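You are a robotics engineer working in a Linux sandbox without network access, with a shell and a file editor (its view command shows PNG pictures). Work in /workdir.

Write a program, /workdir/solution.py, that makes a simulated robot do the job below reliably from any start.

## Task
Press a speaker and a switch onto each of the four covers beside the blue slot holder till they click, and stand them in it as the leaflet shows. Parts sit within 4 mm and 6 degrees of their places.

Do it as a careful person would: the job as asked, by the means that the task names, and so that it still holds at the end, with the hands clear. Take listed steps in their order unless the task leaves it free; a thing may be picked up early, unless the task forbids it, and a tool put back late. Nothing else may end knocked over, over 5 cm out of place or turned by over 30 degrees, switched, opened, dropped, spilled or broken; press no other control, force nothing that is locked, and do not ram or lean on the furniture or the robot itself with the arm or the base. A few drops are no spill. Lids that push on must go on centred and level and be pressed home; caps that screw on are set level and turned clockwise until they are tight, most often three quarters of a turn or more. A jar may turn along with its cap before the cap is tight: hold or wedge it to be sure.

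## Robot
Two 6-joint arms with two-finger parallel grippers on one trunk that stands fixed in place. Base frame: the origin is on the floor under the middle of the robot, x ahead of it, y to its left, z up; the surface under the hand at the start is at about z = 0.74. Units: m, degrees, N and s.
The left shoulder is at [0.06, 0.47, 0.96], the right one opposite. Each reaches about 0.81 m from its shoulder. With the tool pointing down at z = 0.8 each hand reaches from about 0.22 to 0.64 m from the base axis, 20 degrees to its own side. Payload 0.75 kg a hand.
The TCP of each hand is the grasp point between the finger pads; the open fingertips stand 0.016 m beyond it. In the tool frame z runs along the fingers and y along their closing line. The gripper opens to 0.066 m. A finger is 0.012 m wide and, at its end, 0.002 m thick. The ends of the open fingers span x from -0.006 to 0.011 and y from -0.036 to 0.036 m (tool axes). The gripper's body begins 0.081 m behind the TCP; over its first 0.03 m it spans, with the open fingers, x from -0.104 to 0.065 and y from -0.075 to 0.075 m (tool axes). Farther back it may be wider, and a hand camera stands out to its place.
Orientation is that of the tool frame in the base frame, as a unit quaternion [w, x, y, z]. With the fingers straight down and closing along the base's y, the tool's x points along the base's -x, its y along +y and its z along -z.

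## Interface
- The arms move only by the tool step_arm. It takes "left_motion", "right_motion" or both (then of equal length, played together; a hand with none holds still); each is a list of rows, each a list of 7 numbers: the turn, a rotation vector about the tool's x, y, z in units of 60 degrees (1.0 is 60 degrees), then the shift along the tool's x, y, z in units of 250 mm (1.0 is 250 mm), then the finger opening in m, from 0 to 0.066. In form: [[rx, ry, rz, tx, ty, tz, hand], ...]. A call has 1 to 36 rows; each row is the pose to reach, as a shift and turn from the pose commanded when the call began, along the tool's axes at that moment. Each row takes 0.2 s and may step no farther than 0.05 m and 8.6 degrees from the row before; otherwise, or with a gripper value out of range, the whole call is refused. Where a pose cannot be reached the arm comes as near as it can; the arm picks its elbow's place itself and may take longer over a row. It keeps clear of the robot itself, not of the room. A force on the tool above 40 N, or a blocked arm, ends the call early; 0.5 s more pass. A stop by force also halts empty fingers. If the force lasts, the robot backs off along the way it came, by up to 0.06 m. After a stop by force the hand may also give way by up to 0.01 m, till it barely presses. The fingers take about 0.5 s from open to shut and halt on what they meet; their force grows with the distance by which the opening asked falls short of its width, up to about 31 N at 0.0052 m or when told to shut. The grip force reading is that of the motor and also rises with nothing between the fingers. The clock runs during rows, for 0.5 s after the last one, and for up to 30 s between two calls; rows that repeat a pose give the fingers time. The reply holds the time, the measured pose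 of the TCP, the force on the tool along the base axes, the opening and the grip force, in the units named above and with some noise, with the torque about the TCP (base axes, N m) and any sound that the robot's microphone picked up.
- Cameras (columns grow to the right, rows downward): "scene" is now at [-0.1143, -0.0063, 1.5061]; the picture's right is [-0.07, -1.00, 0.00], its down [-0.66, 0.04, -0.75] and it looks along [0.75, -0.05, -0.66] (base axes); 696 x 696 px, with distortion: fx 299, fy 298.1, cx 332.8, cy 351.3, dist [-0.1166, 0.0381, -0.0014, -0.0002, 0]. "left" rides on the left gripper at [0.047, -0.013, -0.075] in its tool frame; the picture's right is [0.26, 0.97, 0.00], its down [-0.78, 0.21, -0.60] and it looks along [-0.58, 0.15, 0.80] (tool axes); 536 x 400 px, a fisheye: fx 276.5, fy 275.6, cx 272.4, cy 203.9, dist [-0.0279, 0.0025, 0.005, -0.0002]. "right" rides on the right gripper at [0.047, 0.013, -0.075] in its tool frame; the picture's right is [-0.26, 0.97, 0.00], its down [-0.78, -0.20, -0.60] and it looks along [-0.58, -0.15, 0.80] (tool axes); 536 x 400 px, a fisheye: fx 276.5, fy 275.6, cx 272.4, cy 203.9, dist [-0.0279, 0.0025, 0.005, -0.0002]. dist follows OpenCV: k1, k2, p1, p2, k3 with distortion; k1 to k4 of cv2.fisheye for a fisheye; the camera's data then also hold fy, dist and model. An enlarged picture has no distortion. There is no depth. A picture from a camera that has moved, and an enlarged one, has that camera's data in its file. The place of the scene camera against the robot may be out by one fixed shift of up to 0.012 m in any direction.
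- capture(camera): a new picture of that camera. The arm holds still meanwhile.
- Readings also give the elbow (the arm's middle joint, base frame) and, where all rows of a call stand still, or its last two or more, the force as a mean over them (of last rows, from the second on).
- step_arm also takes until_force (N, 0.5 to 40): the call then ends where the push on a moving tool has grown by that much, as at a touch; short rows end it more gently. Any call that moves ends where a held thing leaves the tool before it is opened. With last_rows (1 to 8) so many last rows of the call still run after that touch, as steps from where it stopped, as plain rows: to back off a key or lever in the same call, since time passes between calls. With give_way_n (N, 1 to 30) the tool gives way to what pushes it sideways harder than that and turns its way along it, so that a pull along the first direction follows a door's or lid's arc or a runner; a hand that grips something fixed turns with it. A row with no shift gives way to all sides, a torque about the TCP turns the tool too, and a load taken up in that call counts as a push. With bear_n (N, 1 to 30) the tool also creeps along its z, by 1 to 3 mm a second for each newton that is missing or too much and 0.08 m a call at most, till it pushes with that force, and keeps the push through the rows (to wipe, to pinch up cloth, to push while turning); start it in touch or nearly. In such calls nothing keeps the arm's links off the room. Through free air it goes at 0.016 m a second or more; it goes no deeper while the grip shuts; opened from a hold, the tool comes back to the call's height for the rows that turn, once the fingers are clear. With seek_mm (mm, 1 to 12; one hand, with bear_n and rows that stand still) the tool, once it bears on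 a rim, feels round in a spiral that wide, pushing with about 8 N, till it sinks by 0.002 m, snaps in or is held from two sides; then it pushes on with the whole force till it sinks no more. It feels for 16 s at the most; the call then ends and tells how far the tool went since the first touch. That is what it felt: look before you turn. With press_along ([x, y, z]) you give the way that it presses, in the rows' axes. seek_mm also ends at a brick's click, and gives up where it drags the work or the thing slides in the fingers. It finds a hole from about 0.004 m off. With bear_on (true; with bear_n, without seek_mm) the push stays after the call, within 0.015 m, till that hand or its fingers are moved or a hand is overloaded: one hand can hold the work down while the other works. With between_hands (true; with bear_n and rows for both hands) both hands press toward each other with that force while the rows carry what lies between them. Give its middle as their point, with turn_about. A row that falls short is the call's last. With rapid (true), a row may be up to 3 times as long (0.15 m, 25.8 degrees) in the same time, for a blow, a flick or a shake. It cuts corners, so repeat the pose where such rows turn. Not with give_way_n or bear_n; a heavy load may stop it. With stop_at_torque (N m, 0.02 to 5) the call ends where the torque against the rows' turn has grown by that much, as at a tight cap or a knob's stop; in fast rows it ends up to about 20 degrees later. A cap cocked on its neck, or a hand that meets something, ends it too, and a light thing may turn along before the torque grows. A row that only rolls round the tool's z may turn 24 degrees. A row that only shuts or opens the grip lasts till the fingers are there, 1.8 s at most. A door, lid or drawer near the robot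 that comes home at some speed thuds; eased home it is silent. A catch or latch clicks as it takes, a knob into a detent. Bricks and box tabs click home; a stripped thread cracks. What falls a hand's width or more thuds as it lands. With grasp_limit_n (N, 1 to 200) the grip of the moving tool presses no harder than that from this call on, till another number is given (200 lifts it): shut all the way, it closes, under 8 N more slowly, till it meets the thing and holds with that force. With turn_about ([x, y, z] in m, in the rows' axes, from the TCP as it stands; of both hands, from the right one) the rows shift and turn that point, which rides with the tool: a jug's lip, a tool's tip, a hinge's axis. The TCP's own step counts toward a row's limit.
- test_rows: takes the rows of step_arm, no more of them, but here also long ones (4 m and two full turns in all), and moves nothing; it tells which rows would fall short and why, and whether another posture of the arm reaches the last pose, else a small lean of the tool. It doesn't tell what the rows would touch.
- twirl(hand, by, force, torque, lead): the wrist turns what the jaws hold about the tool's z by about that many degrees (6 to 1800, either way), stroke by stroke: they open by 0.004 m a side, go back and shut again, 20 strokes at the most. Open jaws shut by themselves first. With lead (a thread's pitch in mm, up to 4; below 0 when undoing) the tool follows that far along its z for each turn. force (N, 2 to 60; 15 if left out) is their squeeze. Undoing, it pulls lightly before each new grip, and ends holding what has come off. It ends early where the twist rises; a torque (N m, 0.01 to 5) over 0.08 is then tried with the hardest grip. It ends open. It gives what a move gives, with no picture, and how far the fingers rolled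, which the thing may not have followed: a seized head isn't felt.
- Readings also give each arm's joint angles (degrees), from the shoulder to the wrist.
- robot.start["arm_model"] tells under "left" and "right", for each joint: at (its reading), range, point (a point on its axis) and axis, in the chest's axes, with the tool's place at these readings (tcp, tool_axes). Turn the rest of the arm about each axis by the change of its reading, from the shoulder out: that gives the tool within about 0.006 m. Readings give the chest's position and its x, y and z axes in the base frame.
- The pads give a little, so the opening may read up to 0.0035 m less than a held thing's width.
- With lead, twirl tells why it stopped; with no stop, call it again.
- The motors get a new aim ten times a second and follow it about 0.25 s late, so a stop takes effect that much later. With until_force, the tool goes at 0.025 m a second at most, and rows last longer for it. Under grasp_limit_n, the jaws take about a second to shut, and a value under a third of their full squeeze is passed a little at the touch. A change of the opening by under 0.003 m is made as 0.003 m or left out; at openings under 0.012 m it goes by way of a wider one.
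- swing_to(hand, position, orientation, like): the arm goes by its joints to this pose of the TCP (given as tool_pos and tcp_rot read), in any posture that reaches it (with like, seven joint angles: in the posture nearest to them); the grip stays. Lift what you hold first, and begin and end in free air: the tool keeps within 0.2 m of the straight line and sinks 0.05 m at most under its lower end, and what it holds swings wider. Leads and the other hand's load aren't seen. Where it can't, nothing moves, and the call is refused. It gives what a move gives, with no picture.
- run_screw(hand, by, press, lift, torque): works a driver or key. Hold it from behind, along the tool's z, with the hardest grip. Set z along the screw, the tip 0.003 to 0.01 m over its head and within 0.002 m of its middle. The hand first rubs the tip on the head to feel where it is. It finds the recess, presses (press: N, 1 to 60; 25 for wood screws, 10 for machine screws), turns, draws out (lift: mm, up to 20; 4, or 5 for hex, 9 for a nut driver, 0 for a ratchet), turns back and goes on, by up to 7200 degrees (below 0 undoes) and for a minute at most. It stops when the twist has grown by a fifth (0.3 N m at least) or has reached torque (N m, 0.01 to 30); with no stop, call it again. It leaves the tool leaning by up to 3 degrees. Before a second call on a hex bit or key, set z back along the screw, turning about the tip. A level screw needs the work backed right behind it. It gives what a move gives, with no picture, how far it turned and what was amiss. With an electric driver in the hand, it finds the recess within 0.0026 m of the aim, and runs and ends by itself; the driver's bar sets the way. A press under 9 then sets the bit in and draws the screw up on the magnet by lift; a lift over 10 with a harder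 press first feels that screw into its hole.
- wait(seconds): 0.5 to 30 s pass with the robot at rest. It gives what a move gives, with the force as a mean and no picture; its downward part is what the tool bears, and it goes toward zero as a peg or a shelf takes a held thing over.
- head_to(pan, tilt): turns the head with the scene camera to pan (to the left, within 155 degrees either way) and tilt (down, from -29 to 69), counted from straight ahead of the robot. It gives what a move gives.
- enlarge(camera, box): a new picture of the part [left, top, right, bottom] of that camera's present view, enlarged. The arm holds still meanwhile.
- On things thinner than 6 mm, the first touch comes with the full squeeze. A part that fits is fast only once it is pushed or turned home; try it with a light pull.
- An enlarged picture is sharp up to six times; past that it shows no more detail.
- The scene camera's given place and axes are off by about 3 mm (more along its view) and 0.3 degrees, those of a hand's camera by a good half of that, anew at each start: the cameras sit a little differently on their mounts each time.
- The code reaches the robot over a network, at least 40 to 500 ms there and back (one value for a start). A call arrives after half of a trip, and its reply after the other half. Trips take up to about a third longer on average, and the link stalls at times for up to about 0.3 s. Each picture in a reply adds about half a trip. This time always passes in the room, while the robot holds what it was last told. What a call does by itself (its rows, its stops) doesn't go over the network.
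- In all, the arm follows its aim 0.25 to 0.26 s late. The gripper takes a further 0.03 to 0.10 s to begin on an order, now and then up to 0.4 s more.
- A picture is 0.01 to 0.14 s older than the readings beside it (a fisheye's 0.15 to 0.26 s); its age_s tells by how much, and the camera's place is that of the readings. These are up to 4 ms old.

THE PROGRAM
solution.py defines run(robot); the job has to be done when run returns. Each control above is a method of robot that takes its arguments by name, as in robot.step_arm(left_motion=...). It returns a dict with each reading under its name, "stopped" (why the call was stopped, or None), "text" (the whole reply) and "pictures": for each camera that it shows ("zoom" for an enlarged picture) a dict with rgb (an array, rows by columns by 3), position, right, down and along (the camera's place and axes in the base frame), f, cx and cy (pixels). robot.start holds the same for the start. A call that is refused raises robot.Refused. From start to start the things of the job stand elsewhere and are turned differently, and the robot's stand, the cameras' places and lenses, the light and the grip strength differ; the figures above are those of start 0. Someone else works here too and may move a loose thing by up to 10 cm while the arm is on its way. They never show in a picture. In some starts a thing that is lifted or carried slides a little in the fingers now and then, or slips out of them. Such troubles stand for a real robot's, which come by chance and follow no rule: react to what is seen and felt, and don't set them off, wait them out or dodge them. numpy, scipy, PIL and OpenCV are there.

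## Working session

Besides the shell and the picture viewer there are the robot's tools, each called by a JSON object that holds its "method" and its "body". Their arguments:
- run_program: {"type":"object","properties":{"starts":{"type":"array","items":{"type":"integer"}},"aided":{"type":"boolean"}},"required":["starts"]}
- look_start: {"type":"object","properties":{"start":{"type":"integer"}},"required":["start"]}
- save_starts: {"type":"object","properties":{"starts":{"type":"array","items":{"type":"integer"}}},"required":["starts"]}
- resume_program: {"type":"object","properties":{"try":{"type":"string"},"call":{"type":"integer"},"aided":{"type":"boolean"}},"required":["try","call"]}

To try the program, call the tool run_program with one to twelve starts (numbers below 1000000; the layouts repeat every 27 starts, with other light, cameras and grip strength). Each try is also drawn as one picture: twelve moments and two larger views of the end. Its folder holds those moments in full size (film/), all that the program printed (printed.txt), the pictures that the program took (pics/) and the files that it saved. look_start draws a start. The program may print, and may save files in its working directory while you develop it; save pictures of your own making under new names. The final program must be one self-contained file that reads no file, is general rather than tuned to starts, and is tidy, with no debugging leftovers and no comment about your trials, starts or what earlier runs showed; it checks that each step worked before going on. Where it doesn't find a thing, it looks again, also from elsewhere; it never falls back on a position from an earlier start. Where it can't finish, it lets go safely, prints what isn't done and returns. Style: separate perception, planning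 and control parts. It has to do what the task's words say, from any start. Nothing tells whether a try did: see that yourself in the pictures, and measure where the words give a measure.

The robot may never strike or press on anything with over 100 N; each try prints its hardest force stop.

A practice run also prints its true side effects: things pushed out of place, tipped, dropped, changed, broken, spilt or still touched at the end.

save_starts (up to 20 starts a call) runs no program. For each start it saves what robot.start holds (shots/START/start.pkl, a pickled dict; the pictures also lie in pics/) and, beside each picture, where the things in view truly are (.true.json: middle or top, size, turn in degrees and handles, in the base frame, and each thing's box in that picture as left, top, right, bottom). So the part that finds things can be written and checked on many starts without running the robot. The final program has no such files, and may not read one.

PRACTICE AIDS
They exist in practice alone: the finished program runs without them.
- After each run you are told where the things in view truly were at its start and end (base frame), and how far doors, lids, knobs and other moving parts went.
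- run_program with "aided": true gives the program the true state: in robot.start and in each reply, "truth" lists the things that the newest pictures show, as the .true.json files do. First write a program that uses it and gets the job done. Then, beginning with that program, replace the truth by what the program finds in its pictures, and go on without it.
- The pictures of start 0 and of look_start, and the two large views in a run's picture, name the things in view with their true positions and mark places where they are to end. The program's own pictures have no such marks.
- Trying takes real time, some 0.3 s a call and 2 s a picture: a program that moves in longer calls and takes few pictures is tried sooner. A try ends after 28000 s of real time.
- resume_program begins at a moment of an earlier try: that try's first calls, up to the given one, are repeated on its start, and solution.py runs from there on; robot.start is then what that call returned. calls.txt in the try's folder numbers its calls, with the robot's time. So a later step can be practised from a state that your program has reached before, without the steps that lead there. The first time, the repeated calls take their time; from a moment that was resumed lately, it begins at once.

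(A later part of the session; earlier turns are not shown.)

```bash
cd /workdir && cat src/e_arm.py; cat dev/harness.py; cat dev/x42.py; cat dev/x21.py; sed -n 1,40p dev/t52.py
```

```text
# ======================================================================================
# Control: one arm with its gripper and camera. Poses are true ones, not those of the readings.
# ======================================================================================

class Trouble(Exception):
    """A step did not work."""


class Stopped(Trouble):
    """A move was ended early by the robot."""


OPEN = 66.0
REST = np.array([0.0, -14.0, 124.0, 0.0, 70.0, 0.0])
STIFFNESS = np.array([43.0, 284.0, 284.0, 10.4, 37.0, 10.4])     # of the joints, N m per radian


class Arm:
    def __init__(self, robot, side):
        self.robot, self.side = robot, side
        self.sign = 1 if side == "left" else -1
        self.chain = Chain(robot.start["arm_model"][side], robot.start["chest position"])
        self.shoulder = self.chain.shoulder
        self.offsets, self.base = np.zeros(6), np.eye(4)
        self.held, self.grasp, self.snapped = None, None, False
        self.read(robot.start)
        self.lens = View(robot.start["pictures"][side])
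        self.mount = inv(self.tool) @ self.lens.T
        self.command, self.asked_opening = self.q.copy(), self.opening

    # ---- readings

    def read(self, reply):
        """Takes in a reply; the tool's pose in it sharpens the rounded joint angles."""
        def value(name):
            return np.array(reply[f"{self.side}_{name}"], float)

        q, T = value("joint angles")[Chain.USED], pose(from_quaternion(value("tcp_rot")), 1000 * value("tool_pos"))
        reached, J = self.chain.jacobian(q)
        error = np.r_[T[:3, 3] - reached[:3, 3], rotvec(T[:3, :3] @ reached[:3, :3].T)]
        self.q = q + np.linalg.solve(J.T @ J + 4 * np.eye(6), J.T @ error)
        self.opening = 1000 * float(value("opening"))
        self.force = value("mean force" if f"{self.side}_mean force" in reply else "ft_force")
        for sound in re.findall("snap|pop", str(reply.get("heard"))):
            self.snapped = sound == "snap"

    def place(self, q):
        return self.base @ self.chain.forward(q + self.offsets)

    @property
    def tool(self):
        return self.place(self.q)

    @property
    def load(self):
        """The pose of the thing held."""
        return self.tool @ inv(self.grasp)

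    @property
    def fingers(self):
        return [solid.grown(0.5).placed(self.tool) for solid in finger_solids(self.opening)]

    @property
    def parked(self):
        return np.abs(self.q - REST).max() < 3

    def bearing(self, point):
        return np.degrees(np.arctan2(point[1] - self.shoulder[1], point[0] - self.shoulder[0]))

    def look(self, point, span):
        """An enlarged picture, about `span` mm wide at that point."""
        self.lens.T = self.tool @ self.mount
        size = np.array(self.lens.rgb.shape[1::-1])
        half = min(self.lens.f[0] * span / 2 / np.linalg.norm(point - self.lens.eye), size[1] / 2)
        middle = np.clip(self.lens.pixels(np.asarray(point, float)), half, size - half)
        box = [int(a) for a in np.r_[middle - half, middle + half]]
        view = View(self.robot.enlarge(camera=self.side, box=box)["pictures"]["zoom"])
        view.T, view.screens = self.tool @ self.mount, self.fingers
        return view

    # ---- kinematics

    def solve(self, T, near):
        q = self.chain.inverse(inv(self.base) @ T, near + self.offsets)
        return None if q is None else q - self.offsets

    def posture(self, T):
        """The joint angles for a pose, well away from a straight elbow or wrist; None if there are none."""
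        q = self.chain.posture(inv(self.base) @ T)
        if q is None or q[2] < 30 or q[4] < 15 or abs(q[3]) > 150 or self.chain.room(q - self.offsets) < 4:
            return None
        return q - self.offsets

    def line(self, T, q, pace):
        """Joint angles along the straight line from the posture q to the pose T."""
        start, path = self.place(q), []
        distance, angle = gap(start, T)
        for t in easing(max(distance / pace, angle * 3 / pace)):
            q = self.solve(blend(start, T, t), q)
            if q is None or self.chain.room(q) < 1:
                raise Trouble(f"the {self.side} arm cannot reach {T[:3, 3].round()}")
            path.append(q)
        return path

    def sweep(self, goal, q, pace):
        """Joint angles evenly from the posture q to the posture `goal`."""
        distance = gap(self.place(q), self.place(goal))[0]
        return [q + t * (goal - q) for t in easing(max(distance / pace, np.abs(goal - q).max() * 3 / pace))]

    @staticmethod
    def play_of(q):
        """How far the command must lie from a joint to move it backward and forward."""
        return (np.array([-0.15, -1.85 - 0.023 * q[1], -0.55 - 0.006 * q[1], -0.1, -0.1, -0.05]),
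                np.array([0.16, -0.17, 0.0, 0.1, 0.1, 0.05]))

    def slack(self, q):
        """The command under which the joints rest at q with no strain."""
        return q + np.mean(self.play_of(q), 0)

    # ---- moves

    def call(self, control, **arguments):
        try:
            reply = control(**arguments)
        except self.robot.Refused as refusal:
            raise Trouble(f"{self.side} arm: {refusal}") from None
        self.read(reply)
        return reply

    def send(self, commands, **options):
        """Plays joint commands as rows."""
        fine, opening = [self.command], min(self.asked_opening, OPEN) / 1000
        for command in commands:
            distance, angle = gap(self.chain.forward(fine[-1]), self.chain.forward(command))
            fine += list(np.linspace(fine[-1], command, 2 + int(max(distance / 110, angle / 20)))[1:])
        for first in range(1, len(fine), 36):
            origin = inv(self.chain.forward(self.command))
            poses = [origin @ self.chain.forward(c) for c in fine[first:first + 36]]
            rows = [[float(a) for a in np.r_[rotvec(T) / 60, T[:3, 3] / 250, opening]] for T in poses]
            rapid = (np.array([gap(a, b) for a, b in zip([np.eye(4)] + poses, poses)]) > (48, 8.3)).any()
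            reply = self.call(self.robot.step_arm, **{f"{self.side}_motion": rows}, rapid=bool(rapid), **options)
            self.command = fine[first:first + 36][-1]
            if reply["stopped"]:
                self.command = self.q.copy()
                raise Stopped(f"{self.side} arm: {reply['stopped']}")
            if any("out of reach" in remark for remark in reply):
                self.swing(self.q)

    def lead(self, path):
        """Commands that make the joints follow a path in spite of their friction."""
        commands, command, before = [], self.command, self.q
        for k, q in enumerate(path):
            low, high = self.play_of(q)
            way = np.sign(q - before) * (np.abs(q - before) > 0.01)
            ahead = np.where(way > 0, high, low)
            taken_up = np.where(way != 0, before + ahead, command)
            if k == 0 and np.abs(taken_up - command).max() > 0.8:
                commands.append(taken_up)
            command, before = np.where(way != 0, q + ahead, command), q
            commands.append(command)
        return commands

    def follow(self, path):
        self.send(self.lead(path))

    def move(self, *poses, pace=35):
        """Along straight lines through the poses, `pace` mm a row at most."""
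        path = [self.q]
        for T in poses:
            path += self.line(T, path[-1], pace)
        self.follow(path[1:])

    def travel(self, postures, pace=50):
        """By the joints through the postures."""
        path = [self.q]
        for q in postures:
            if np.abs(q - path[-1]).max() > 0.2:
                path += self.sweep(q, path[-1], pace)
        self.follow(path[1:])
        self.check_arrival(self.place(postures[-1]))

    def check_arrival(self, T):
        if gap(self.tool, T)[0] > 11:
            self.swing(self.q)
            raise Trouble(f"the {self.side} arm does not get to {T[:3, 3].round()}")

    def pause(self):
        self.call(self.robot.wait, seconds=0.5)

    def swing(self, q):
        """To a posture by the robot's own joint move, which also makes the commanded pose known."""
        command = self.slack(q)
        aimed = self.chain.forward(command)
        self.call(self.robot.swing_to, hand=self.side, position=[float(a) for a in aimed[:3, 3] / 1000],
                  orientation=to_quaternion(aimed), like=[float(a) for a in np.insert(q, 2, 0)])
        self.command = command

    def before(self, T, point=TIP, way=None, cant=3):
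        """The pose from which to approach the pose T: set back, and canted so that no joint sticks on the way."""
        way, pivot = T[:3, 2] if way is None else way, apply(T, point)
        return pose(rot(apply(turn(z=self.bearing(pivot)), (cant, -cant, 0))), pivot - 12 * way) @ shift(*-pivot) @ T

    def settle(self, T):
        """Moves straight to a pose and takes the strain off the joints, which would else creep on."""
        path = self.line(T, self.q, 17)
        commands = self.lead(path)
        self.send(commands + [commands[-1], self.slack(path[-1])])

    def gets_to(self, T, across, along, point=TIP, way=None, cant=3):
        """Comes to a pose along a way, and anew while a point of the tool ends farther off than allowed."""
        way, aimed = T[:3, 2] if way is None else way, T
        for attempt in range(5):
            if not alike(self.tool, self.before(aimed, point, way, cant), (4, 2.5)):
                self.move(self.before(aimed, point, way, cant), pace=25)
            self.settle(aimed)
            error = apply(self.tool, point) - apply(T, point)
            miss = max(abs(error @ way) / along, np.linalg.norm(np.cross(error, way)) / across)
            if miss < 1 + 0.15 * attempt or np.linalg.norm(error) > 8:
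                break
            aimed = shift(*-np.clip(error / 2, -1, 1)) @ aimed
        return np.linalg.norm(error) < max(across, along) + 1.5

    def approach(self, T, *allowed, **how):
        if not self.gets_to(T, *allowed, **how):
            raise Trouble(f"the {self.side} hand is held up short of {T[:3, 3].round()}")

    def push(self, force):
        """What must be added to the command for the soft joints to bear down with that force."""
        return np.degrees(np.degrees(-force * self.chain.jacobian(self.q)[1][2]) / 1000 / STIFFNESS)

    def drag(self, T, force):
        """Along a straight line to the pose, bearing down with that force."""
        self.send([command + self.push(force) for command in self.lead([self.q] + self.line(T, self.q, 10))])

    def press(self, force):
        """Presses straight down on what the hand touches, and eases off."""
        touching = self.slack(self.q)
        touching[1] = self.q[1] + self.play_of(self.q)[1][1]
        with contextlib.suppress(Stopped):
            self.send([touching + self.push(force * share) for share in (0.1, 0.2, 0.4, 0.7, 1, 1, 1)])
        self.send([self.slack(self.q) + self.push(force * share) for share in (0.6, 0.3, 0.1)])

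    def press_home(self, force, width):
        """Presses down while feeling round for the seat, `width` mm at most."""
        along = [float(a) for a in -self.chain.forward(self.command)[2, :3]]
        with contextlib.suppress(Stopped):
            self.send([self.command] * 3, bear_n=force, seek_mm=width, press_along=along)
        self.command = self.q.copy()

    def grip(self, opening, limit=200):
        self.asked_opening = opening
        self.send([self.command], grasp_limit_n=limit)

    def let_go(self, opening):
        self.held = None
        self.grip(opening)


def easing(rows):
    """Fractions of a way that takes about so many rows at full pace, with a gentle start and end."""
    count = int(np.ceil(rows))
    if rows < 0.15:
        return np.ones(1)
    speeds = np.r_[0.4, np.ones(count), 0.45, 0.12]
    return np.cumsum(speeds) / speeds.sum()


class Head:
    """The camera on the robot's head, set once to look at the table."""

    def __init__(self, robot):
        self.robot, self.shift = robot, np.eye(4)
        robot.head_to(pan=0, tilt=52)
        self.whole = View(robot.capture(camera="scene")["pictures"]["scene"])

    def look(self, point, span):
        """An enlarged picture, about `span` mm wide at that point."""
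        middle = self.whole.pixels(np.asarray(point, float))
        half = self.whole.f[0] * span / 2 / np.linalg.norm(point - self.whole.eye)
        box = [int(a) for a in np.r_[middle - half, middle + half]]
        view = View(self.robot.enlarge(camera="scene", box=box)["pictures"]["zoom"])
        view.T = self.shift @ view.T
        return view


import pickle,os,json,time,traceback,sys
np.set_printoptions(precision=2,suppress=True,linewidth=250)
def startno(): return int(os.getcwd().split('start')[-1])
LOG=[]; _out=open('log.txt','a'); CALLS=[0]; NOW=[0]; VIEWS={}; VERB=True
_print=print
def say(*a):
    _print('[%d %.0fs]'%(CALLS[0],NOW[0]),*[('%.2f'%x if isinstance(x,float) else x) for x in a],file=_out,flush=True)
class Abort(BaseException): pass
T0=[None]; LIMIT=dict(time=1300,troubles=5,set_downs=5); COUNT=dict(troubles=0,set_downs=0)
def count(k):
    COUNT[k]+=1
    if COUNT[k]>LIMIT[k]: raise Abort(k)
class Spy:
    def __init__(s,robot): s._r=robot; s.start=robot.start; s.Refused=robot.Refused
    def __getattr__(s,n):
        f=getattr(s._r,n)
        def g(**k):
            try: r=f(**k)
            except s.Refused as e: CALLS[0]+=1; say('REFUSED',n,e); raise
            CALLS[0]+=1; NOW[0]=r.get('time',NOW[0]); s.last=r
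            if T0[0] is None: T0[0]=NOW[0]
            if NOW[0]-T0[0]>LIMIT['time']: raise Abort('time')
            if r.get('stopped'): say('STOP',r['stopped'][:160])
            if 'short' in r['text']: say('SHORT',[(k,v) for k,v in r.items() if 'short' in k or 'short' in str(v) and k!='text'])
            if 'heard' in r['text']: say('SOUND',r.get('heard'))
            if n=='enlarge':
                d=dict(r['pictures']['zoom']); cv2.imwrite('v%d.png'%CALLS[0],d.pop('rgb')[:,:,::-1]); VIEWS[CALLS[0]]=dict(data=d)
            return r
        return g
_follow=Arm.follow
def _f(s,path):
    _follow(s,path)
    if len(path): d=s.tool; g=s.place(path[-1]); say('  go',s.side,g[:3,3].round(),'err',(apply(d,TIP)-apply(g,TIP)).round(1),rotvec(d@inv(g)).round(1),'q',s.q.round())
Arm.follow=_f
def near(robot,p,n=1):
    t=robot.last.get('truth')
    if t:
        t=t['things'] if isinstance(t,dict) else t
        for x in sorted([x for x in t if 'centre' in x],key=lambda x:np.linalg.norm(np.array(x['centre'])*1000-p))[:n]: say('     TRUE',x['name'],np.array(x['centre'])*1000,x.get('yaw'),x.get('tilt'),x.get('foot_top_z'))
_look=Arm.look
def _l(s,p,span):
    v=_look(s,p,span); v.call=CALLS[0]; VIEWS[CALLS[0]].update(T=v.T.copy(),tool=s.tool,o=s.opening,h=s.side,p=np.array(p),q=s.q.copy(),fits=[]); near(s.robot,p); return v
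Arm.look=_l
_hlook=Head.look
def _hl(s,p,span):
    v=_hlook(s,p,span); v.call=CALLS[0]; VIEWS[CALLS[0]].update(T=v.T.copy(),h='scene',p=np.array(p),fits=[]); span<200 and near(s.robot,p,3); return v
Head.look=_hl
_locate=locate
def locate(view,model,guesses,*a,**k):
    f=_locate(view,model,guesses,*a,**k); g=guesses[len(guesses)//2]
    say('   fit',view.call,model.__name__,float(f.share),f.hits,'off',unstep(inv(g)@f.T).round(1)); VIEWS[view.call]['fits'].append((model.__name__,f.T,g)); return f
_frc=fit_raised_cover
def fit_raised_cover(view,T,*a):
    f=_frc(view,T,*a)
    if f: say('   fit',view.call,'raised',float(f.share),f.hits,'off',unstep(inv(T)@f.T).round(1)); VIEWS[view.call]['fits'].append(('raised_cover',f.T,T))
    else: say('   fit',view.call,'raised NONE'); VIEWS[view.call]['fits'].append(('raised_cover',T,T))
    return f
_ffc=fit_fallen_cover
def fit_fallen_cover(views,G,*a):
    f=_ffc(views,G,*a); T=f.T if f else G[0]
    say('   fit',[v.call for v in views],'fallen',*((float(f.share),f.hits) if f else ['NONE']),apply(T,(0,0,9)).round(),'yaw %d slope %d'%(yaw_of(T),slope(T)),'off',unstep(inv(G[0])@T).round(1))
    for v in views: VIEWS[v.call]['fits'].append(('raised_cover',T,G[0]))
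    return f
_fsw=fit_switch
def fit_switch(view,T,*a):
    f=_fsw(view,T,*a)
    if f: say('   fit',view.call,'switch',float(f.share),f.hits,'off',unstep(inv(T)@f.T).round(1),'tilt %.0f'%angle_between(f.T[:3,2],UP)); VIEWS[view.call]['fits'].append(('switch',f.T,T))
    else: say('   fit',view.call,'switch NONE'); VIEWS[view.call]['fits'].append(('switch',T,T))
    return f
_settle=Scene.settle
def _se(s,part,views):
    B=[b.T for b in s.boards]; z=part.at[2]; _settle(s,part,views); say('   settle %.1f'%(part.at[2]-z),*[unstep(inv(T)@b.T).round(1) for T,b in zip(B,s.boards)])
Scene.settle=_se
def print(*a):
    say('PRINT',*a)
    if 'Trying' in a[0]: count('troubles')
_sd=Job.set_down
def _sd2(s,*a): count('set_downs'); return _sd(s,*a)
Job.set_down=_sd2
_find=PartFinder.find
def _fi(s,views,p,r):
    f=_find(s,views,p,r); say('   find',s.model.__name__,views[0].call,views[1].call,float(f.share),f.hits,apply(f.T,SWITCH_MIDDLE)-p,'z',f.T[:3,2],'yaw %d tilt %d'%(yaw_of(f.T),slope(f.T)),'knob',float(knob_shows(views,f.T)))
    for v in views: VIEWS[v.call]['fits'].append((s.model.__name__,f.T,f.T))
    return f
PartFinder.find=_fi
def brief(x):
    if isinstance(x,np.ndarray): return '<%s %d>'%(x[:3,3].round(1),yaw_of(x)) if x.shape==(4,4) else str(x.round(1))
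    if isinstance(x,Arm): return x.side
    if isinstance(x,Thing): return x.kind+brief(x.T)
    if isinstance(x,Grasp): return 'G(w%g o%g t%d c%.1f)'%(x.width,x.opening,tilt(x.T),x.cost)
    if isinstance(x,(list,tuple)): return '('+' '.join(map(brief,x))+')'
    if isinstance(x,np.bool_): return str(x)
    if isinstance(x,float): return '%.2f'%x
    return str(x) if isinstance(x,(str,int,bool,type(None))) else type(x).__name__
def traced(f,name,args=True):
    def g(*a,**k):
        if args: say(name,*map(brief,a[1:]))
        t=time.process_time(); r=f(*a,**k)
        if r is not None or not args: say(name,'->',brief(r),'cpu %.1f'%(time.process_time()-t))
        return r
    return g
for _n_ in 'rescue take lay take_cover drag_cover stand_cover lower_into measure_standing slide_standing find_knob examine come_to set_down hand_over fit_part recover'.split():
    if hasattr(Job,_n_): setattr(Job,_n_,traced(getattr(Job,_n_),_n_.upper()))
for _n_ in 'plan_next_cover plan_picking plan_freeing plan_nudge'.split(): globals()[_n_]=traced(globals()[_n_],_n_,False)
_grip=Arm.grip
def _g(s,*a): p=s.tool[:3,3]; _grip(s,*a); say('  grip',s.side,a,'->',float(s.opening),'sag',(s.tool[:3,3]-p).round(1))
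Arm.grip=_g
_press=Arm.press_home
def _p(s,*a):
    T=s.load; r=_press(s,*a); say('  press',s.side,s.snapped,unstep(inv(T)@s.load).round(1)); return r
Arm.press_home=_p
_pr=Arm.press
def _p2(s,*a):
    T=s.load; send=s.send
    def sd(*a,**k): send(*a,**k); say('    pushed',unstep(inv(T)@s.load).round(1),'F',s.force,s.snapped)
    s.send=sd
    try: r=_pr(s,*a)
    finally: del s.send
    say('  PUSH',s.side,s.snapped); return r
Arm.press=_p2
_set=Arm.settle
def _st(s,T): _set(s,T); say('    settle',s.side,(apply(s.tool,TIP)-apply(T,TIP)).round(1),'F',s.force)
Arm.settle=_st
_app=Arm.gets_to
def _ap(s,T,a,b,point=TIP,way=None,**k):
    c=CALLS[0]; r=_app(s,T,a,b,point,way,**k); e=apply(s.tool,point)-apply(T,point); say('   approach',s.side,a,b,'calls',CALLS[0]-c,'err',e.round(1),'own',(inv(s.load)[:3,:3]@e).round(1) if s.held else ''); return r
Arm.gets_to=_ap
_survey=Job.survey
def _su(s):
    _survey(s); c=s.scene; say('SURVEY',s.standing,s.fitted,brief(c.covers),brief(c.boards),'speakers',*[p.at.round() for p in c.speakers],'switches',*[p.at.round() for p in c.switches])
Job.survey=_su
def keeping(n):
    f=getattr(Job,n)
    def g(s,*a):
        keep(s,'k%d'%CALLS[0],(n,a)); return f(s,*a)
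    setattr(Job,n,g)
for _n_ in 'advance fit_part stand_cover'.split(): keeping(_n_)
def register():
    import types; m=types.ModuleType(__name__); m.__dict__.update(globals()); sys.modules[__name__]=m
def keep(job,name,what=None):
    register(); t=time.process_time()
    st={k:v for k,v in job.__dict__.items() if k not in('arms','left','right','calibration','head','finder','finders','dbg')}
    pickle.dump((CALLS[0],st,[{k:v for k,v in a.__dict__.items() if k not in('robot','lens','chain')} for a in job.arms],{k:v for k,v in job.head.__dict__.items() if k!='robot'},START[0],what),open(name+'.pkl','wb')); say('kept',name,what and what[0]); dump()
def restore(robot,f):
    register()
    n,st,arms,head,start,what=pickle.load(open('/workdir/runs/'+f+'.pkl','rb')); robot.start=START[0]=start; job=Job.__new__(Job); job.__dict__.update(st); CALLS[0]=n; modernise(job)
    job.left,job.right=job.arms=[Arm(robot,s) for s in SIDES]; job.head=Head.__new__(Head); job.head.__dict__.update(head,robot=robot); job.finders={k:PartFinder(k) for k in PARTS}
    for a,d in zip(job.arms,arms): a.__dict__.update(d)
    return job,what
START=[None]
def modernise(job):
    if 'fitted' not in job.__dict__: return
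    f=job.__dict__.pop('fitted')
    for t in job.scene.things+[job.current,job.fallen]:
        if t is None or hasattr(t,'glimpse'): continue
        t.glimpse=t.kind=='glint'; t.kind='switch' if t.glimpse else t.kind; t.fitted=list(f) if t is job.current else []
def dump(): pickle.dump(VIEWS,open('log.pkl','wb'))
_run=globals().get('run')
def run(robot):
    robot=Spy(robot); START[0]=robot.start
    try: experiment(robot)
    except Abort as e: say('PRINT ABORT',str(e))
    except Exception: say(traceback.format_exc()); _print(traceback.format_exc()[-120:])
    finally: dump(); say('END cpu',time.process_time())
def truth(name): return [t for t in json.load(open('/workdir/shots/%d/pics/000_scene.true.json'%(startno()%27)))['things'] if name in t['name']]
DROP=[]
_follow2=Arm.follow
def _f2(s,path):
    if DROP and s.held and DROP[0](s,path) is not None:
        fr=DROP.pop(0)(s,path); c=s.lead(path); n=max(1,int(round(fr*len(c)))); c=c[:n+1]
        step=s.robot.step_arm; o=s.opening
        def call(control,**k):
            rows=k[s.side+'_motion']
            for r in rows[-2:]: r[6]=min(66,o+14)/1000
            return Arm.call(s,control,**k)
        s.call=call
        try: s.send(c)
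        finally: del s.call
        say('XXX DROP',s.held.kind,'fr %.2f'%fr,n,len(path),brief(s.load),'tilt %.0f'%angle_between(s.load[:3,2],UP)); s.asked_opening=0; s.send([s.command])
        raise Stopped('provoked: the held thing left the tool')
    return _follow2(s,path)
Arm.follow=_f2
LIMIT.update(troubles=5,time=700,set_downs=6)
import glob as _glob, re as _re
def experiment(robot):
    t=robot.start['time']
    found=[(abs(float(m[1])-t),d,m[0]) for d in sorted(_glob.glob('/workdir/runs/%s_start%d'%(os.environ.get('X','05[1-9]'),startno())))[:1] for m in _re.findall(r'\[(\d+) (\d+)s\] kept k\d+ advance',open(d+'/log.txt').read())]
    _,d,n=min(found); job,what=restore(robot,d.split('/')[-1]+'/k'+n); say('RESUMED',d,n)
    goal=job.standing+1; adv=Job.advance
    def advance(s):
        if s.standing>=goal: raise Abort('stood')
        adv(s)
    Job.advance=advance
    job.work(); job.finish()
LIMIT.update(troubles=9,time=1700,set_downs=9)
def experiment(robot): _run(robot)
exec(open('/workdir/dev/lib.py').read())
class U(pickle.Unpickler):
    def find_class(s,m,n): return globals()[n] if m.startswith('<') else super().find_class(m,n)
class Rb:
    Refused=Exception
def loadk(f):
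    n,st,arms,head,start,what=U(open('/workdir/runs/'+f+'.pkl','rb')).load()
    rb=Rb(); rb.start=start; job=Job.__new__(Job); job.__dict__.update(st)
    job.left,job.right=job.arms=[Arm(rb,s) for s in SIDES]
    for a,d in zip(job.arms,arms): a.__dict__.update(d)
    return job,what
if __name__=='__main__':
  job,what=loadk('048_start0/'+sorted(os.listdir('runs/048_start0'),key=lambda f:(not f.startswith('k'),f))[0][:-4])
  a=job.left; print(a.chain.limits)
  for g in COVER_GRASPS:
    print(np.round(tilt(g.T)),round(yaw_of(g.T)),[None if q is None else q.round() for q in [a.posture(T) for T in raising(job.holder,g.T)+[entry(job.holder@STANDS[0],g.T)[k] for k in (0,5)]]])
```

```bash
cd /workdir && cat src/c_models.py; cat src/d_finding.py
```

```text
# ======================================================================================
# Perception, part 2: the shapes of the things.
# ======================================================================================

class Shape:
    """A body made of blocks (low corner, high corner and, if turned, a pose).

    Called with an eye's place it serves as a model: it gives the edges seen from there.
    """
    CORNERS = np.array(list(itertools.product((0, 1), repeat=3)))
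    EDGES = [(a, a + b) for a in range(8) for b in (1, 2, 4) if not a & b]

    def __init__(self, blocks, spacing, least=3.0):
        self.solids, self.corners, edges, self.least = [], [], [], least
        for low, high, *T in blocks:
            T = T[0] if T else np.eye(4)
            corners = apply(T, np.where(self.CORNERS, high, low))
            self.solids.append(Solid.box(low, high).placed(T))
            self.corners.append(corners)
            edges += [segment(corners[a], corners[b], spacing) for a, b in self.EDGES
                      if np.linalg.norm(corners[a] - corners[b]) > 1.2 * spacing]
        self.points, self.tangents = join(edges)

    def hides(self, eye, points):
        return np.any([solid.grown(-0.03).hides(eye, points) for solid in self.solids], 0)

    def __call__(self, eye):
        seen = ~self.hides(eye, self.points)
        return [(self.points[seen], self.tangents[seen], colour, 0, self.least)]

    def outline(self, eye, margin):
        """The edges with nothing of the body within `margin` on their outer side, running anticlockwise."""
        points, tangents = self(eye)[0][:2]
        outward = margin * unit(np.cross(points - eye, tangents))
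        free = [~self.hides(eye, eye + 9 * (points + s * outward - eye))
                & ~self.hides(eye, eye + 9 * (points + 0.15 * s * outward - eye)) for s in (1, -1)]
        one_side = free[0] != free[1]
        return points[one_side], (tangents * np.where(free[0], 1, -1)[:, None])[one_side]


def rounded_outline(half, radius, spacing):
    parts = []
    for k, corner in enumerate([(1, 1), (-1, 1), (-1, -1), (1, -1)]):
        centre, out = np.r_[(half - radius) * corner, 0], turn(z=90 * k)[:3, 1]
        following = np.r_[(half - radius) * (-corner[1], corner[0]), 0]
        parts += [circle(centre, radius, 2, 90 * k, 90 * k + 90),
                  segment(centre + radius * out, following + radius * out, spacing)]
    return join(parts)


def window(centre, half, spacing, z=0.0):
    corners = [np.r_[centre + np.array(half) * c, z] for c in [(1, 1), (1, -1), (-1, -1), (-1, 1)]]
    return join([segment(0.85 * a + 0.15 * b, 0.15 * a + 0.85 * b, spacing)
                 for a, b in zip(corners, corners[1:] + corners[:1])])


# Fingers, in the tool's frame: wedges that meet at their tips.
TIP = np.array([3.35, 0.0, 15.65])
TIP_WIDTH, TIP_THICKNESS = 9.9, 1.55


def finger_solids(opening):
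    solids = []
    for s in (1, -1):
        normals = np.array([[0, 0, 1], [0, 0, -1], [1, 0, 0.19], [-1, 0, 0.35], [0, -s, -0.1], [0, s, 0.46]])
        inner = TIP + (0, s * opening / 2, 0)
        solids.append(Solid(normals, normals @ inner + (0, 97, TIP_WIDTH / 2, TIP_WIDTH / 2, 0, TIP_THICKNESS)))
    return solids


@functools.cache
def hand_points(opening):
    """Points on the fingers, the gripper's body and the camera."""
    points = [TIP + (x, s * y, -back) for back in (0, 2, 4, 7, 10, 14, 18, 23, 30, 40, 50, 65, 80)
              for x in np.linspace(-TIP_WIDTH / 2 - 0.35 * back, TIP_WIDTH / 2 + 0.19 * back, 5)
              for y in (opening / 2 + 0.1 * back, opening / 2 + TIP_THICKNESS + 0.46 * back) for s in (1, -1)]
    points += itertools.product(np.linspace(-104, 65, 9), np.linspace(-75, 75, 8), (-81, -111))
    points += itertools.product((-104, -60, -20, 20, 65), (-40, 0, 40), (-140, -170))
    points += itertools.product((30, 65), (-30, 0, 30), (-60,))
    return np.array(points)


def fingers(opening):
    near, far = (TIP + (s * TIP_WIDTH / 2, opening / 2 - 0.1, 0) for s in (1, -1))
    outer = near + (0, TIP_THICKNESS, 0)
    points, tangents = join([segment(outer + np.array([0.19, 0.46, -1]) * 30, outer, 1.0),
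                             segment(0.9 * near + 0.1 * far, 0.1 * near + 0.9 * far, 0.7),
                             segment(far, far + np.array([-0.35, 0.1, -1]) * 40, 1.5)])
    edges = join([(points * (1, s, 1), tangents * (s, 1, s)) for s in (1, -1)])
    return lambda eye: [(*edges, brightness, 1, 5.0)]


# Cover: origin under the middle of the plate, y toward the battery end, z toward the parts.
COVER_HALF = np.array([62.5, 75.0])
PLATE = 1.8
COVER_FOOT = np.array([0.0, -COVER_HALF[1], 0.0])
COVER_BLOCKS = [Solid.box((-58, 29, 0), (53, 48, 18.5)), Solid.box((-58, 48, 0), (54, 69.5, 18.5))]
COVER_SLOT = np.array([45.1, -7.9])
COVER_POSTS = [(-36.5, 2, 10), (7.5, 2, 10), (-38.5, -40.5, 10), (5.5, -40.5, 10), (45.1, 3.2, 8), (45.1, -19, 8)]
SEATS = {"speaker": shift(36.1, 56, 16.3), "switch": shift(*COVER_SLOT, 5.0)}
COVER_TERMINALS = np.array([(49.9, 37.6, 20.1), (-1.0, 56.1, 20.1), (-54.9, 37.6, 20.1), (-54.9, 56.1, 20.1)])
COVER_OUTLINE = join([rounded_outline(COVER_HALF, 9.0, 3.0),
                      window(COVER_SLOT, (2.1, 5.4), 2.0), window((-36.1, 20.9), (4.3, 3.4), 2.0)])


def plate(eye):
    points, tangents = COVER_OUTLINE[0] + (0, 0, PLATE), COVER_OUTLINE[1]
    seen = ~np.any([block.hides(eye, points) for block in COVER_BLOCKS], 0)
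    return points[seen], tangents[seen]


def terminals(eye):
    """The bright beads at the batteries' ends."""
    points, tangents = (apply(facing(eye - COVER_TERMINALS.mean(0)), ring) for ring in circle((0, 0, 0), 1.4, 8))
    return [(*join([(points + bead, tangents) for bead in COVER_TERMINALS]), weakest_colour, -1, 5.0)]


def lying_cover(eye):
    return [(*plate(eye), greenness, 1, 3.0)]


# Speaker: origin under its middle, z toward the magnet, the copper tab toward -y.
SPEAKER_RADIUS, SPEAKER_RIM, SPEAKER_HEIGHT = 11.45, 2.9, 5.8
SPEAKER_TAB, SPEAKER_MIDDLE = np.array([0.0, -9.1, 3.7]), np.array([0.0, 0.0, 3.0])
SPEAKER_SOLIDS = [Solid.disc((0, 0), SPEAKER_RADIUS, 0, SPEAKER_RIM), Solid.disc((0, 0), 7.0, 0, SPEAKER_HEIGHT)]


def speaker(eye):
    foot, rim, magnet = (circle((0, 0, z), radius, 60) for z, radius in
                         ((0, SPEAKER_RADIUS), (SPEAKER_RIM, SPEAKER_RADIUS), (SPEAKER_HEIGHT, 6.8)))
    points, tangents = join([foot, rim, magnet, window(SPEAKER_TAB[:2], (4.7, 1.4), 0.5, SPEAKER_TAB[2])])
    seen = ~np.any([solid.grown(-0.3).hides(eye, points) for solid in SPEAKER_SOLIDS], 0)
    return [(points[seen], tangents[seen], colour, 0, 3.0)]


# Switch: origin in the middle of the flange's knob side, z toward the pins, the knob toward -y.
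SWITCH_HALF = np.array([3.45, 13.7])
SWITCH_BLOCKS = [((-3.25, -13.7, 0), (3.25, 13.7, 0.6)), ((-3.45, -8.6, 0.2), (3.45, 8.6, 5.95)),
                 ((-3.3, -8.45, 5.95), (3.3, 8.45, 6.75)), ((-1.8, -4.5, -4.25), (1.8, -0.75, 0))]
SWITCH_PIN_TIPS = np.array([(x, y, 10.3) for x in (-1.45, 1.45) for y in (-6.1, -2.03, 2.03, 6.1)])
SWITCH = Shape(SWITCH_BLOCKS + [(tip - (0.2, 0.4, 3.55), tip + (0.2, 0.4, 0)) for tip in SWITCH_PIN_TIPS], 0.7)
SWITCH_BODY = Shape(SWITCH_BLOCKS, 0.7)
SWITCH_KNOB = np.array([0.0, -2.7, -2.8])
SWITCH_MIDDLE = np.array([0.0, 0.0, 3.0])
SWITCH_HOLES = [join([circle((0, y, z), 1.1, 10) for y in (-11.1, 11.1)]) for z in (-0.01, 0.61)]
SWITCH_FACE = join([SWITCH_HOLES[0], window((0, 0), (2.0, 5.2), 0.7, -0.01)])
SWITCH_BACK = join([SWITCH_HOLES[1]] + [window(tip[:2], (0.2, 0.4), 0.7, 10.31) for tip in SWITCH_PIN_TIPS]
                   + [window((x, y), (0.52, 0.8), 0.5, 7.0) for x in (-2.97, 2.97) for y in (-6.85, 0, 6.85)])


def switch(eye):
    """Seen from steeply above, the pins' sides don't show against the copper between them."""
    rise = unit(eye)[2]
    points, tangents = SWITCH_BACK if rise > 0 else SWITCH_FACE
    seen = ~SWITCH.hides(eye, points) & (abs(rise) > 0.25) & ((points[:, 2] < 1) | (rise > 0.6))
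    body = (SWITCH_BODY if rise > 0.8 else SWITCH)(eye)[0][:2]
    return [(*distinct(*join([body, (points[seen], tangents[seen])]), eye, 0.7), colour, 0, 2.0)]


def seated_parts(eye, kinds=tuple(SEATS), every=2):
    """The edges of the parts on a cover, in its frame."""
    return [(apply(SEATS[kind], points[::every]), tangents[::every], *how) for kind in kinds
            for points, tangents, *how in {"speaker": speaker, "switch": switch}[kind](eye - SEATS[kind][:3, 3])]


def raised_cover(eye, kinds=tuple(SEATS)):
    """A cover off the table, before any background."""
    return [(*plate(eye), strongest_colour, 1, 2.5)] + terminals(eye) + seated_parts(eye, kinds, 4)


# Holder: origin on the table under its middle, the label toward -y. A slot's origin is the middle of its floor.
HOLDER_HALF, HOLDER_TOP = np.array([71.9, 89.5]), 2.9
HOLDER_LABEL = np.array([0.0, -86.0, HOLDER_TOP])
SLOTS = [shift(0, -71.65 + 45 * k, HOLDER_TOP) @ turn(x=-11.8) for k in range(4)]
STANDS = [slot @ shift(0, 1.5, COVER_HALF[1] + 3.5) @ turn(x=90) for slot in SLOTS[::-1]]
SETTLING = shift(*COVER_FOOT + (0, 0, 1.5)) @ turn(x=-3.2) @ shift(*-COVER_FOOT)
HOLDER = Shape([((*-HOLDER_HALF, 0), (*HOLDER_HALF, HOLDER_TOP)),
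                (HOLDER_LABEL - (20, 3.5, 0.01), HOLDER_LABEL + (20, 3.5, 0.01))]
               + [((-67.9, 2, 0), (67.9, 6.95, 36.1), slot) for slot in SLOTS]
               + [((-67.9, -7.2, -2), (67.9, -6.2, 23.9), slot) for slot in SLOTS], 5.0)


def holder_outline(eye):
    return [(*HOLDER.outline(eye, 3.0), blueness, -1, 3.0)]


# Parts board: origin on the table under its middle, the speakers' pedestals toward +y.
BOARD_HALF, BOARD_TOP = np.array([72.0, 43.0]), 6.0
BOARD_COLUMNS = (-54, -18, 18, 54)
PEDESTALS = [shift(x, 22, 13) for x in BOARD_COLUMNS]
BOARD = Shape([((*-BOARD_HALF, 0), (*BOARD_HALF, BOARD_TOP))]
              + [((x - 4, y - 4, BOARD_TOP), (x + 4, y + 4, 14)) for x in BOARD_COLUMNS for y in (-30.5, -9.5)], 2.0)


def block(low, high):
    return np.where(Shape.CORNERS, high, low).astype(float)


COVER_FACE = np.array([(x, y, 0) for x in np.linspace(-57, 57, 11) for y in np.linspace(-69.5, 69.5, 14)])
FOOTPRINT = np.vstack([rounded_outline(COVER_HALF, 9.0, 7.0)[0], COVER_FACE])
PLATE_TILES = [FOOTPRINT[(np.abs(FOOTPRINT - (x, y, 0)) < (27, 31, 1)).all(1)]
               for x in (-42, 0, 42) for y in (-50, 0, 50)]

# The room that each kind of thing takes, as the corners of convex bodies.
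HULLS = {
    "cover": [np.vstack([tile, tile + (0, 0, PLATE)]) for tile in PLATE_TILES]
    + [block((-60, 29.5, 0), (54, 65, 18.5)), circle((36.1, 56, 19), 14, 12)[0]]
    + [circle(top, 3.5, 8)[0] for top in COVER_POSTS],
    "speaker": [np.vstack([circle((0, 0, z), SPEAKER_RADIUS, 12)[0] for z in (0, SPEAKER_RIM)]),
                circle((0, 0, SPEAKER_HEIGHT), 7.0, 12)[0]],
    "switch": [block(*corners) for corners in SWITCH_BLOCKS] + [block((-1.7, -6.5, 6.75), (1.7, 6.5, 10.3))],
    "glimpse": [circle((0, 0, 4), 14, 12)[0]],
    "holder": HOLDER.corners,
    "board": BOARD.corners + [circle(T[:3, 3], 9, 12)[0] for T in PEDESTALS],
}


# ======================================================================================
# Perception, part 3: finding the things in a picture.
# ======================================================================================

def slack(across, turning, height=0.01, tilt=0.01):
    """How far a thing that lies on the table may be from its guessed pose."""
    return (across, across, height, tilt, tilt, turning)


def levelled(T, eye, z=TABLE):
    """The pose T slid along the line of sight to the height z and laid flat."""
    return flat(*cast(eye, T[:3, 3], z)[:2], yaw_of(T), z)


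def slope(T):
    return angle_between(T[:3, 2], UP)


def lies_flat(T):
    return slope(T) < 2.5 and T[2, 3] < TABLE + 5


def tint(rgb, a, b):
    return (rgb[..., a] - rgb[..., b]) / (rgb[..., a] + rgb[..., b] + 10)


def off_mat(rgb):
    """1 where a colour is not green or blue, falling to 0 on the mats and the holder."""
    return np.clip((0.22 - tint(rgb, 1, 0)) / 0.12, 0, 1)


def warmth(rgb):
    """How much a colour is that of copper."""
    return np.minimum(tint(rgb, 0, 2) / 1.5, tint(rgb, 0, 1))


def patch(view, T, radius):
    """The colours within a square about the origin of the pose T."""
    across = np.linspace(-radius, radius, 9)
    return view.rectified(T, across, across).reshape(-1, 3)


class TopView:
    """Pictures laid flat on a level plane; later ones lie over earlier ones."""

    def __init__(self, views, centre, half, z, grain):
        self.grain = grain
        xs, ys = (np.arange(c - h, c + h, grain) for c, h in zip(centre, np.broadcast_to(half, 2)))
        self.points = np.stack(np.broadcast_arrays(xs[None, :], ys[:, None], z), -1)
        self.rgb, self.seen = np.zeros(self.points.shape, np.float32), np.zeros(self.points.shape[:2], bool)
        for view in views:
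            seen = view.shows(self.points.reshape(-1, 3)).reshape(self.seen.shape)
            self.rgb[seen] = view.rectified(shift(z=z), xs, ys)[seen]
            self.seen |= seen

    def darkness(self):
        """1 where the colour may be that of a cover, falling to 0 on the mats and on all that is brighter."""
        bare, value = off_mat(self.rgb), brightness(self.rgb)[..., 0]
        mat = self.seen & (bare < 0.5)
        return bare * np.clip(2.6 - 1.5 * value / (np.median(value[mat]) if mat.any() else 100), 0, 1)

    def rectangles(self, inside, outside, half, count):
        """The best places for a rectangle filled with the `inside` map and bordered by the `outside` map."""
        inside, outside = (np.where(self.seen, m, 0.5).astype(np.float32) for m in (inside, outside))
        across = self.grain * np.arange(-(n := int((np.hypot(*half) + 12) / self.grain)), n + 1)
        grid = np.stack(np.meshgrid(across, across), -1)
        yaws, scores = np.arange(0, 180, 4), []
        for yaw in yaws:
            beyond = (np.abs(grid @ turn(z=yaw)[:2, :2]) - half).max(-1)
            masks = (beyond < 0, (beyond < 0) & (beyond > -10), (beyond > 0) & (beyond < 10))
            scores.append(sum(cv2.filter2D(m, -1, np.float32(mask / mask.sum()), borderType=cv2.BORDER_CONSTANT)
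                              for m, mask in zip((inside, inside, outside), masks)) / 3)
        best, which, found = np.max(scores, 0), np.argmax(scores, 0), []
        for _ in range(count):
            at = np.unravel_index(best.argmax(), best.shape)
            found.append((float(best[at]), flat(*self.points[at][:2], yaws[which[at]])))
            best[np.linalg.norm(self.points - self.points[at], axis=-1) < 1.6 * min(half)] = 0
        return found


def reaches(view, point, widest):
    """Shrinking widths of edge searches in pixels, the first one `widest` mm at that point."""
    first = max(3.0, widest * view.f[0] / np.linalg.norm(point - view.eye))
    return np.geomspace(first, 2.0, 3 + int(np.log2(first)))


def spun(T, angles, axis=UP, centre=(0, 0, 0)):
    """The pose T turned by each of the angles about an axis through a centre, both in its own frame."""
    return [T @ shift(*centre) @ pose(rot(a * np.asarray(axis))) @ inv(shift(*centre)) for a in angles]


def locate(view, model, guesses, room, reach, grain, channel=colour):
    """Fits a model that may lie `reach` mm from one of the guesses; `grain` is in mm."""
    edges = EdgeMap(view, grain * view.f[0] / np.linalg.norm(guesses[0][:3, 3] - view.eye), channel)
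    _, T, guess = max(((*edges.slide(model, guess, reach), guess) for guess in guesses), key=lambda found: found[0])
    sight = inv(guess)[:3, :3] @ (T[:3, 3] - view.eye)
    along = np.square(room[:3])
    back = apply(inv(guess), T[:3, 3]) @ (sight / along) / (sight @ (sight / along))
    T = shift(*back * (view.eye - T[:3, 3])) @ T
    return Fit([view], model, T, room, reaches(view, T[:3, 3], 3 * grain))


def battery_end_shows(view, T):
    """How plainly the battery terminals and the switch's slot lie where this pose has them."""
    spots = [brightness(patch(view, T @ shift(*p), 3.5)) for p in COVER_TERMINALS]
    return (np.mean([np.log((s.max() + 5) / (np.median(s) + 5)) for s in spots])
            + np.max(1 - off_mat(patch(view, T @ shift(*COVER_SLOT, 1), 3))) / 2)


def find_covers(view, centre, half, count, tilt=0.3):
    top, found = TopView([view], centre, half, TABLE + PLATE, 3.0), []
    for score, T in top.rectangles(top.darkness(), 1 - off_mat(top.rgb), COVER_HALF, count):
        if score > 0.68:
            fits = [Fit([view], lying_cover, T @ turn(z=a), slack(8, 4, 8, tilt), reaches(view, T[:3, 3], 9))
                    for a in (0, 180)]
            fit = max(fits, key=lambda f: battery_end_shows(view, f.T))
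            if fit.share > 0.5 and fit.hits > 40:
                found.append(fit)
    return found


def find_holder(view):
    """Finds the blue holder by its white label."""
    blue = np.uint8((tint(view.rgb, 2, 1) > 0.15) & (tint(view.rgb, 2, 0) > 0.25))
    count, labels, stats, middles = cv2.connectedComponentsWithStats(blue)
    if count < 2:
        return None
    biggest = 1 + stats[1:, cv2.CC_STAT_AREA].argmax()
    hull = cv2.fillConvexPoly(np.zeros_like(blue), cv2.convexHull(cv2.findNonZero(np.uint8(labels == biggest))), 1)
    white = np.uint8(hull & (view.rgb[..., 0] > 0.8 * np.median(view.rgb[labels == biggest][:, 2])))
    count, labels, stats, _ = cv2.connectedComponentsWithStats(white)
    if count < 2:
        return None
    label = view.on_level(np.argwhere(labels == 1 + stats[1:, cv2.CC_STAT_AREA].argmax())[:, ::-1], TABLE + HOLDER_TOP)
    along = np.linalg.svd(label - label.mean(0), full_matrices=False)[2][0]
    T = flat(*label.mean(0)[:2], np.degrees(np.arctan2(along[1], along[0])))
    if apply(inv(T), view.on_level(middles[biggest], TABLE + 20))[1] < 0:
        T = T @ turn(z=180)
    return fit_holder(view, T @ shift(y=-HOLDER_LABEL[1]), slack(5, 4, 8, 0.3), 8)


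def fit_holder(view, guess, room, reach):
    rough = locate(view, holder_outline, spun(guess, (-3, 0, 3)), room, reach, 1.5, blueness)
    fit = Fit([view], HOLDER, rough.T, room, (2, 2))
    return fit if rough.share > 0.5 and fit.share > 0.45 else None


def fit_cover(view, guess, room, reach):
    fit = locate(view, lying_cover, spun(guess, range(-9, 10, 3)), room, reach, 1.5, greenness)
    return fit if fit.share > (0.55 if alike(fit.T, guess, (4, 2)) else 0.68) and fit.hits > 40 else None


def find_boards(view, centre, half):
    top = TopView([view], centre, half, TABLE + BOARD_TOP, 2.0)
    bare, value = off_mat(top.rgb), brightness(top.rgb)[..., 0]
    white = bare * np.clip(4 * value / np.percentile(value[top.seen], 97) - 1.8, 0, 1)
    fits = [Fit([view], BOARD, T @ turn(z=a), slack(4, 3), reaches(view, T[:3, 3], 4))
            for score, T in top.rectangles(white, 1 - bare, BOARD_HALF, 2) if score > 0.65 for a in (0, 180)]
    return [fit for fit in sorted(fits, key=lambda f: f.hits)[-1:] if fit.share > 0.3]


def turned_to_tab(view, T):
    """The pose T of a speaker, turned to where the picture shows its copper tab."""
    angles = np.arange(0, 360, 4)
    ring = np.array([[apply(T @ turn(z=a), SPEAKER_TAB + (x, y, 0)) for x in (-3.5, -2, 2, 3.5) for y in (-0.6, 0.6)]
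                     for a in angles])
    redness = tint(view.colours(view.pixels(ring)), 0, 1).mean(1)
    return T @ turn(z=angles[gaussian_filter1d(redness, 2, mode="wrap").argmax()])


def fit_speaker(view, guess, room, reach):
    T = turned_to_tab(view, locate(view, speaker, [guess], room, reach, 0.4).T)
    fit = Fit([view], speaker, T, room, reaches(view, T[:3, 3], 1.2))
    return fit if fit.share > 0.3 else None


def fit_switch(view, T, room, reach, axes, turned):
    """A switch that may have slid from the pose T, and turned by so many degrees about these axes of its own."""
    def refined(guess):
        return Fit([view], switch, guess, room, reaches(view, T[:3, 3], 0.8))

    edges, best = EdgeMap(view, 0.4 * view.f[0] / np.linalg.norm(T[:3, 3] - view.eye)), refined(T)
    deeper = [shift(*by * unit(T[:3, 3] - view.eye)) for by in (0, -3, 3)]
    for angles in (range(-turned, turned + 1, 4), range(-turned // 3, turned // 3 + 1, 2), (-2, 0, 2)):
        if best.share > 0.7:
            break
        guesses = [edges.slide(switch, D @ guess, reach) for D in deeper
                   for axis in axes for guess in spun(best.T, angles, axis, SWITCH_MIDDLE)]
        guesses.sort(key=lambda guess: -guess[0] * len(switch(apply(inv(guess[1]), view.eye))[0][0]) ** 0.5)
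        rival = max((refined(guess) for _, guess in guesses[:8]), key=lambda fit: fit.hits)
        best = rival if rival.hits > 1.04 * best.hits else best
    return best if best.share > 0.42 and best.hits > 55 else None


def fit_raised_cover(view, T, kinds, axis, centre):
    """A cover with these parts that may have slid across its y from the pose T, and turned about an axis."""
    model = functools.partial(raised_cover, kinds=kinds)
    poses = np.array([turned @ shift(x, 0, z) for turned in spun(T, np.arange(-21, 22, 1.5), axis, centre)
                      for x in np.arange(-12, 13, 1.5) for z in np.arange(-6, 7, 1.5)])
    edges = EdgeMap(view, 1.5 * view.f[0] / np.linalg.norm(T[:3, 3] - view.eye), strongest_colour)
    guesses = unlike(poses[np.argsort(-edges.agreement(model, T, poses))[:200]], 4, (3.5, 3.5))
    fit = max((Fit([view], model, guess, (3, 1.5, 2, 1.5, 3, 1.5), (8, 5, 3, 2, 2)) for guess in [T] + guesses),
              key=lambda fit: fit.hits)
    return fit if fit.share > 0.45 and fit.hits > 30 else None


def fit_fallen_cover(views, guesses, kinds, play):
    """A cover with these parts near one of the guessed poses, at whatever slope."""
    model = functools.partial(raised_cover, kinds=kinds)
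    fit = max((Fit(views, model, T, (3,) * 6, (8, 5, 3, 2), play) for T in guesses), key=lambda fit: fit.hits)
    return fit if fit.share > 0.33 and fit.hits > 45 else None


def fit_seated_parts(view, T):
    """The pose of a cover near the pose T, as its speaker and switch show it from afar."""
    fit = locate(view, seated_parts, [T], (3, 3, 1, 0.5, 0.5, 1), 12, 0.8)
    return fit if fit.share > 0.3 else None


def crossing(eyes, points):
    """The point nearest to the lines of sight from the eyes through the points."""
    across = [np.eye(3) - np.outer(d, d) for d in unit(np.array(points) - eyes)]
    return np.linalg.solve(sum(across), sum(m @ eye for m, eye in zip(across, eyes)))


def knob_shows(views, T):
    """How plainly the black knob lies where this pose of a switch has it, and not at its slot's other end."""
    evidence = 0.0
    for view in views:
        ends = []
        for side in (1, -1):
            points = SWITCH_KNOB * (1, side, 1) + 0.9 * (2 * Shape.CORNERS - 1)
            seen = ~np.any([s.hides(apply(inv(T), view.eye), points) for s in SWITCH.solids[:3]], 0)
            rgb = view.colours(view.pixels(apply(T, points)))
            pallor = np.log(rgb.max(1) + 10) + 4 * np.abs(tint(rgb, 1, 0))
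            ends.append((pallor @ seen / max(seen.sum(), 1), seen.mean()))
        evidence += (ends[1][0] - ends[0][0]) * min(ends[0][1], ends[1][1])
    return evidence


class PartFinder:
    """Finds from two views a switch however it lies, or a speaker that shows its magnet."""

    def __init__(self, kind):
        self.model, self.middle, share = (speaker, SPEAKER_MIDDLE, 0.4) if kind == "speaker" else (switch, SWITCH_MIDDLE, 1)
        self.templates = Templates(self.model, self.middle, share)

    def find(self, views, point, reach):
        """The part whose middle lies within `reach` mm of the point."""
        eyes = np.array([view.eye for view in views])
        maps = [EdgeMap(view, 0.5 * view.f[0] / np.linalg.norm(point - view.eye)) for view in views]
        guesses = []
        for view in views:
            for T in self.templates.search(view, point, reach, 30):
                (a, A), (b, B) = (edges.slide(self.model, T, 1 if edges.view is view else 5) for edges in maps)
                middle = crossing(eyes, [apply(A, self.middle), apply(B, self.middle)])
                guesses.append((a + b, shift(*middle - apply(T, self.middle)) @ T))
        guesses.sort(key=lambda guess: -guess[0])
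        T = self.best(views, [T for _, T in guesses[:6]]).T
        if self.model is speaker:
            return self.best(views, [turned_to_tab(view, T) for view in views])
        T = self.best(views, spun(T, (-20, -10, 0, 10, 20), (0, 1, 0), self.middle)).T
        return self.refine(views, max((T, T @ turn(z=180)), key=lambda T: knob_shows(views, T)))

    def best(self, views, guesses):
        return max((self.refine(views, T) for T in guesses), key=lambda fit: fit.share * fit.hits ** 0.5)

    def refine(self, views, guess):
        per_mm = views[0].f[0] / np.linalg.norm(guess[:3, 3] - views[0].eye)
        widths = np.r_[1.3, 1.0, 0.7, 0.5, 0.35, 0.3] * per_mm
        return Fit(views, self.model, guess, (2, 2, 2, 12, 12, 12), widths, 0.3 * per_mm)
```

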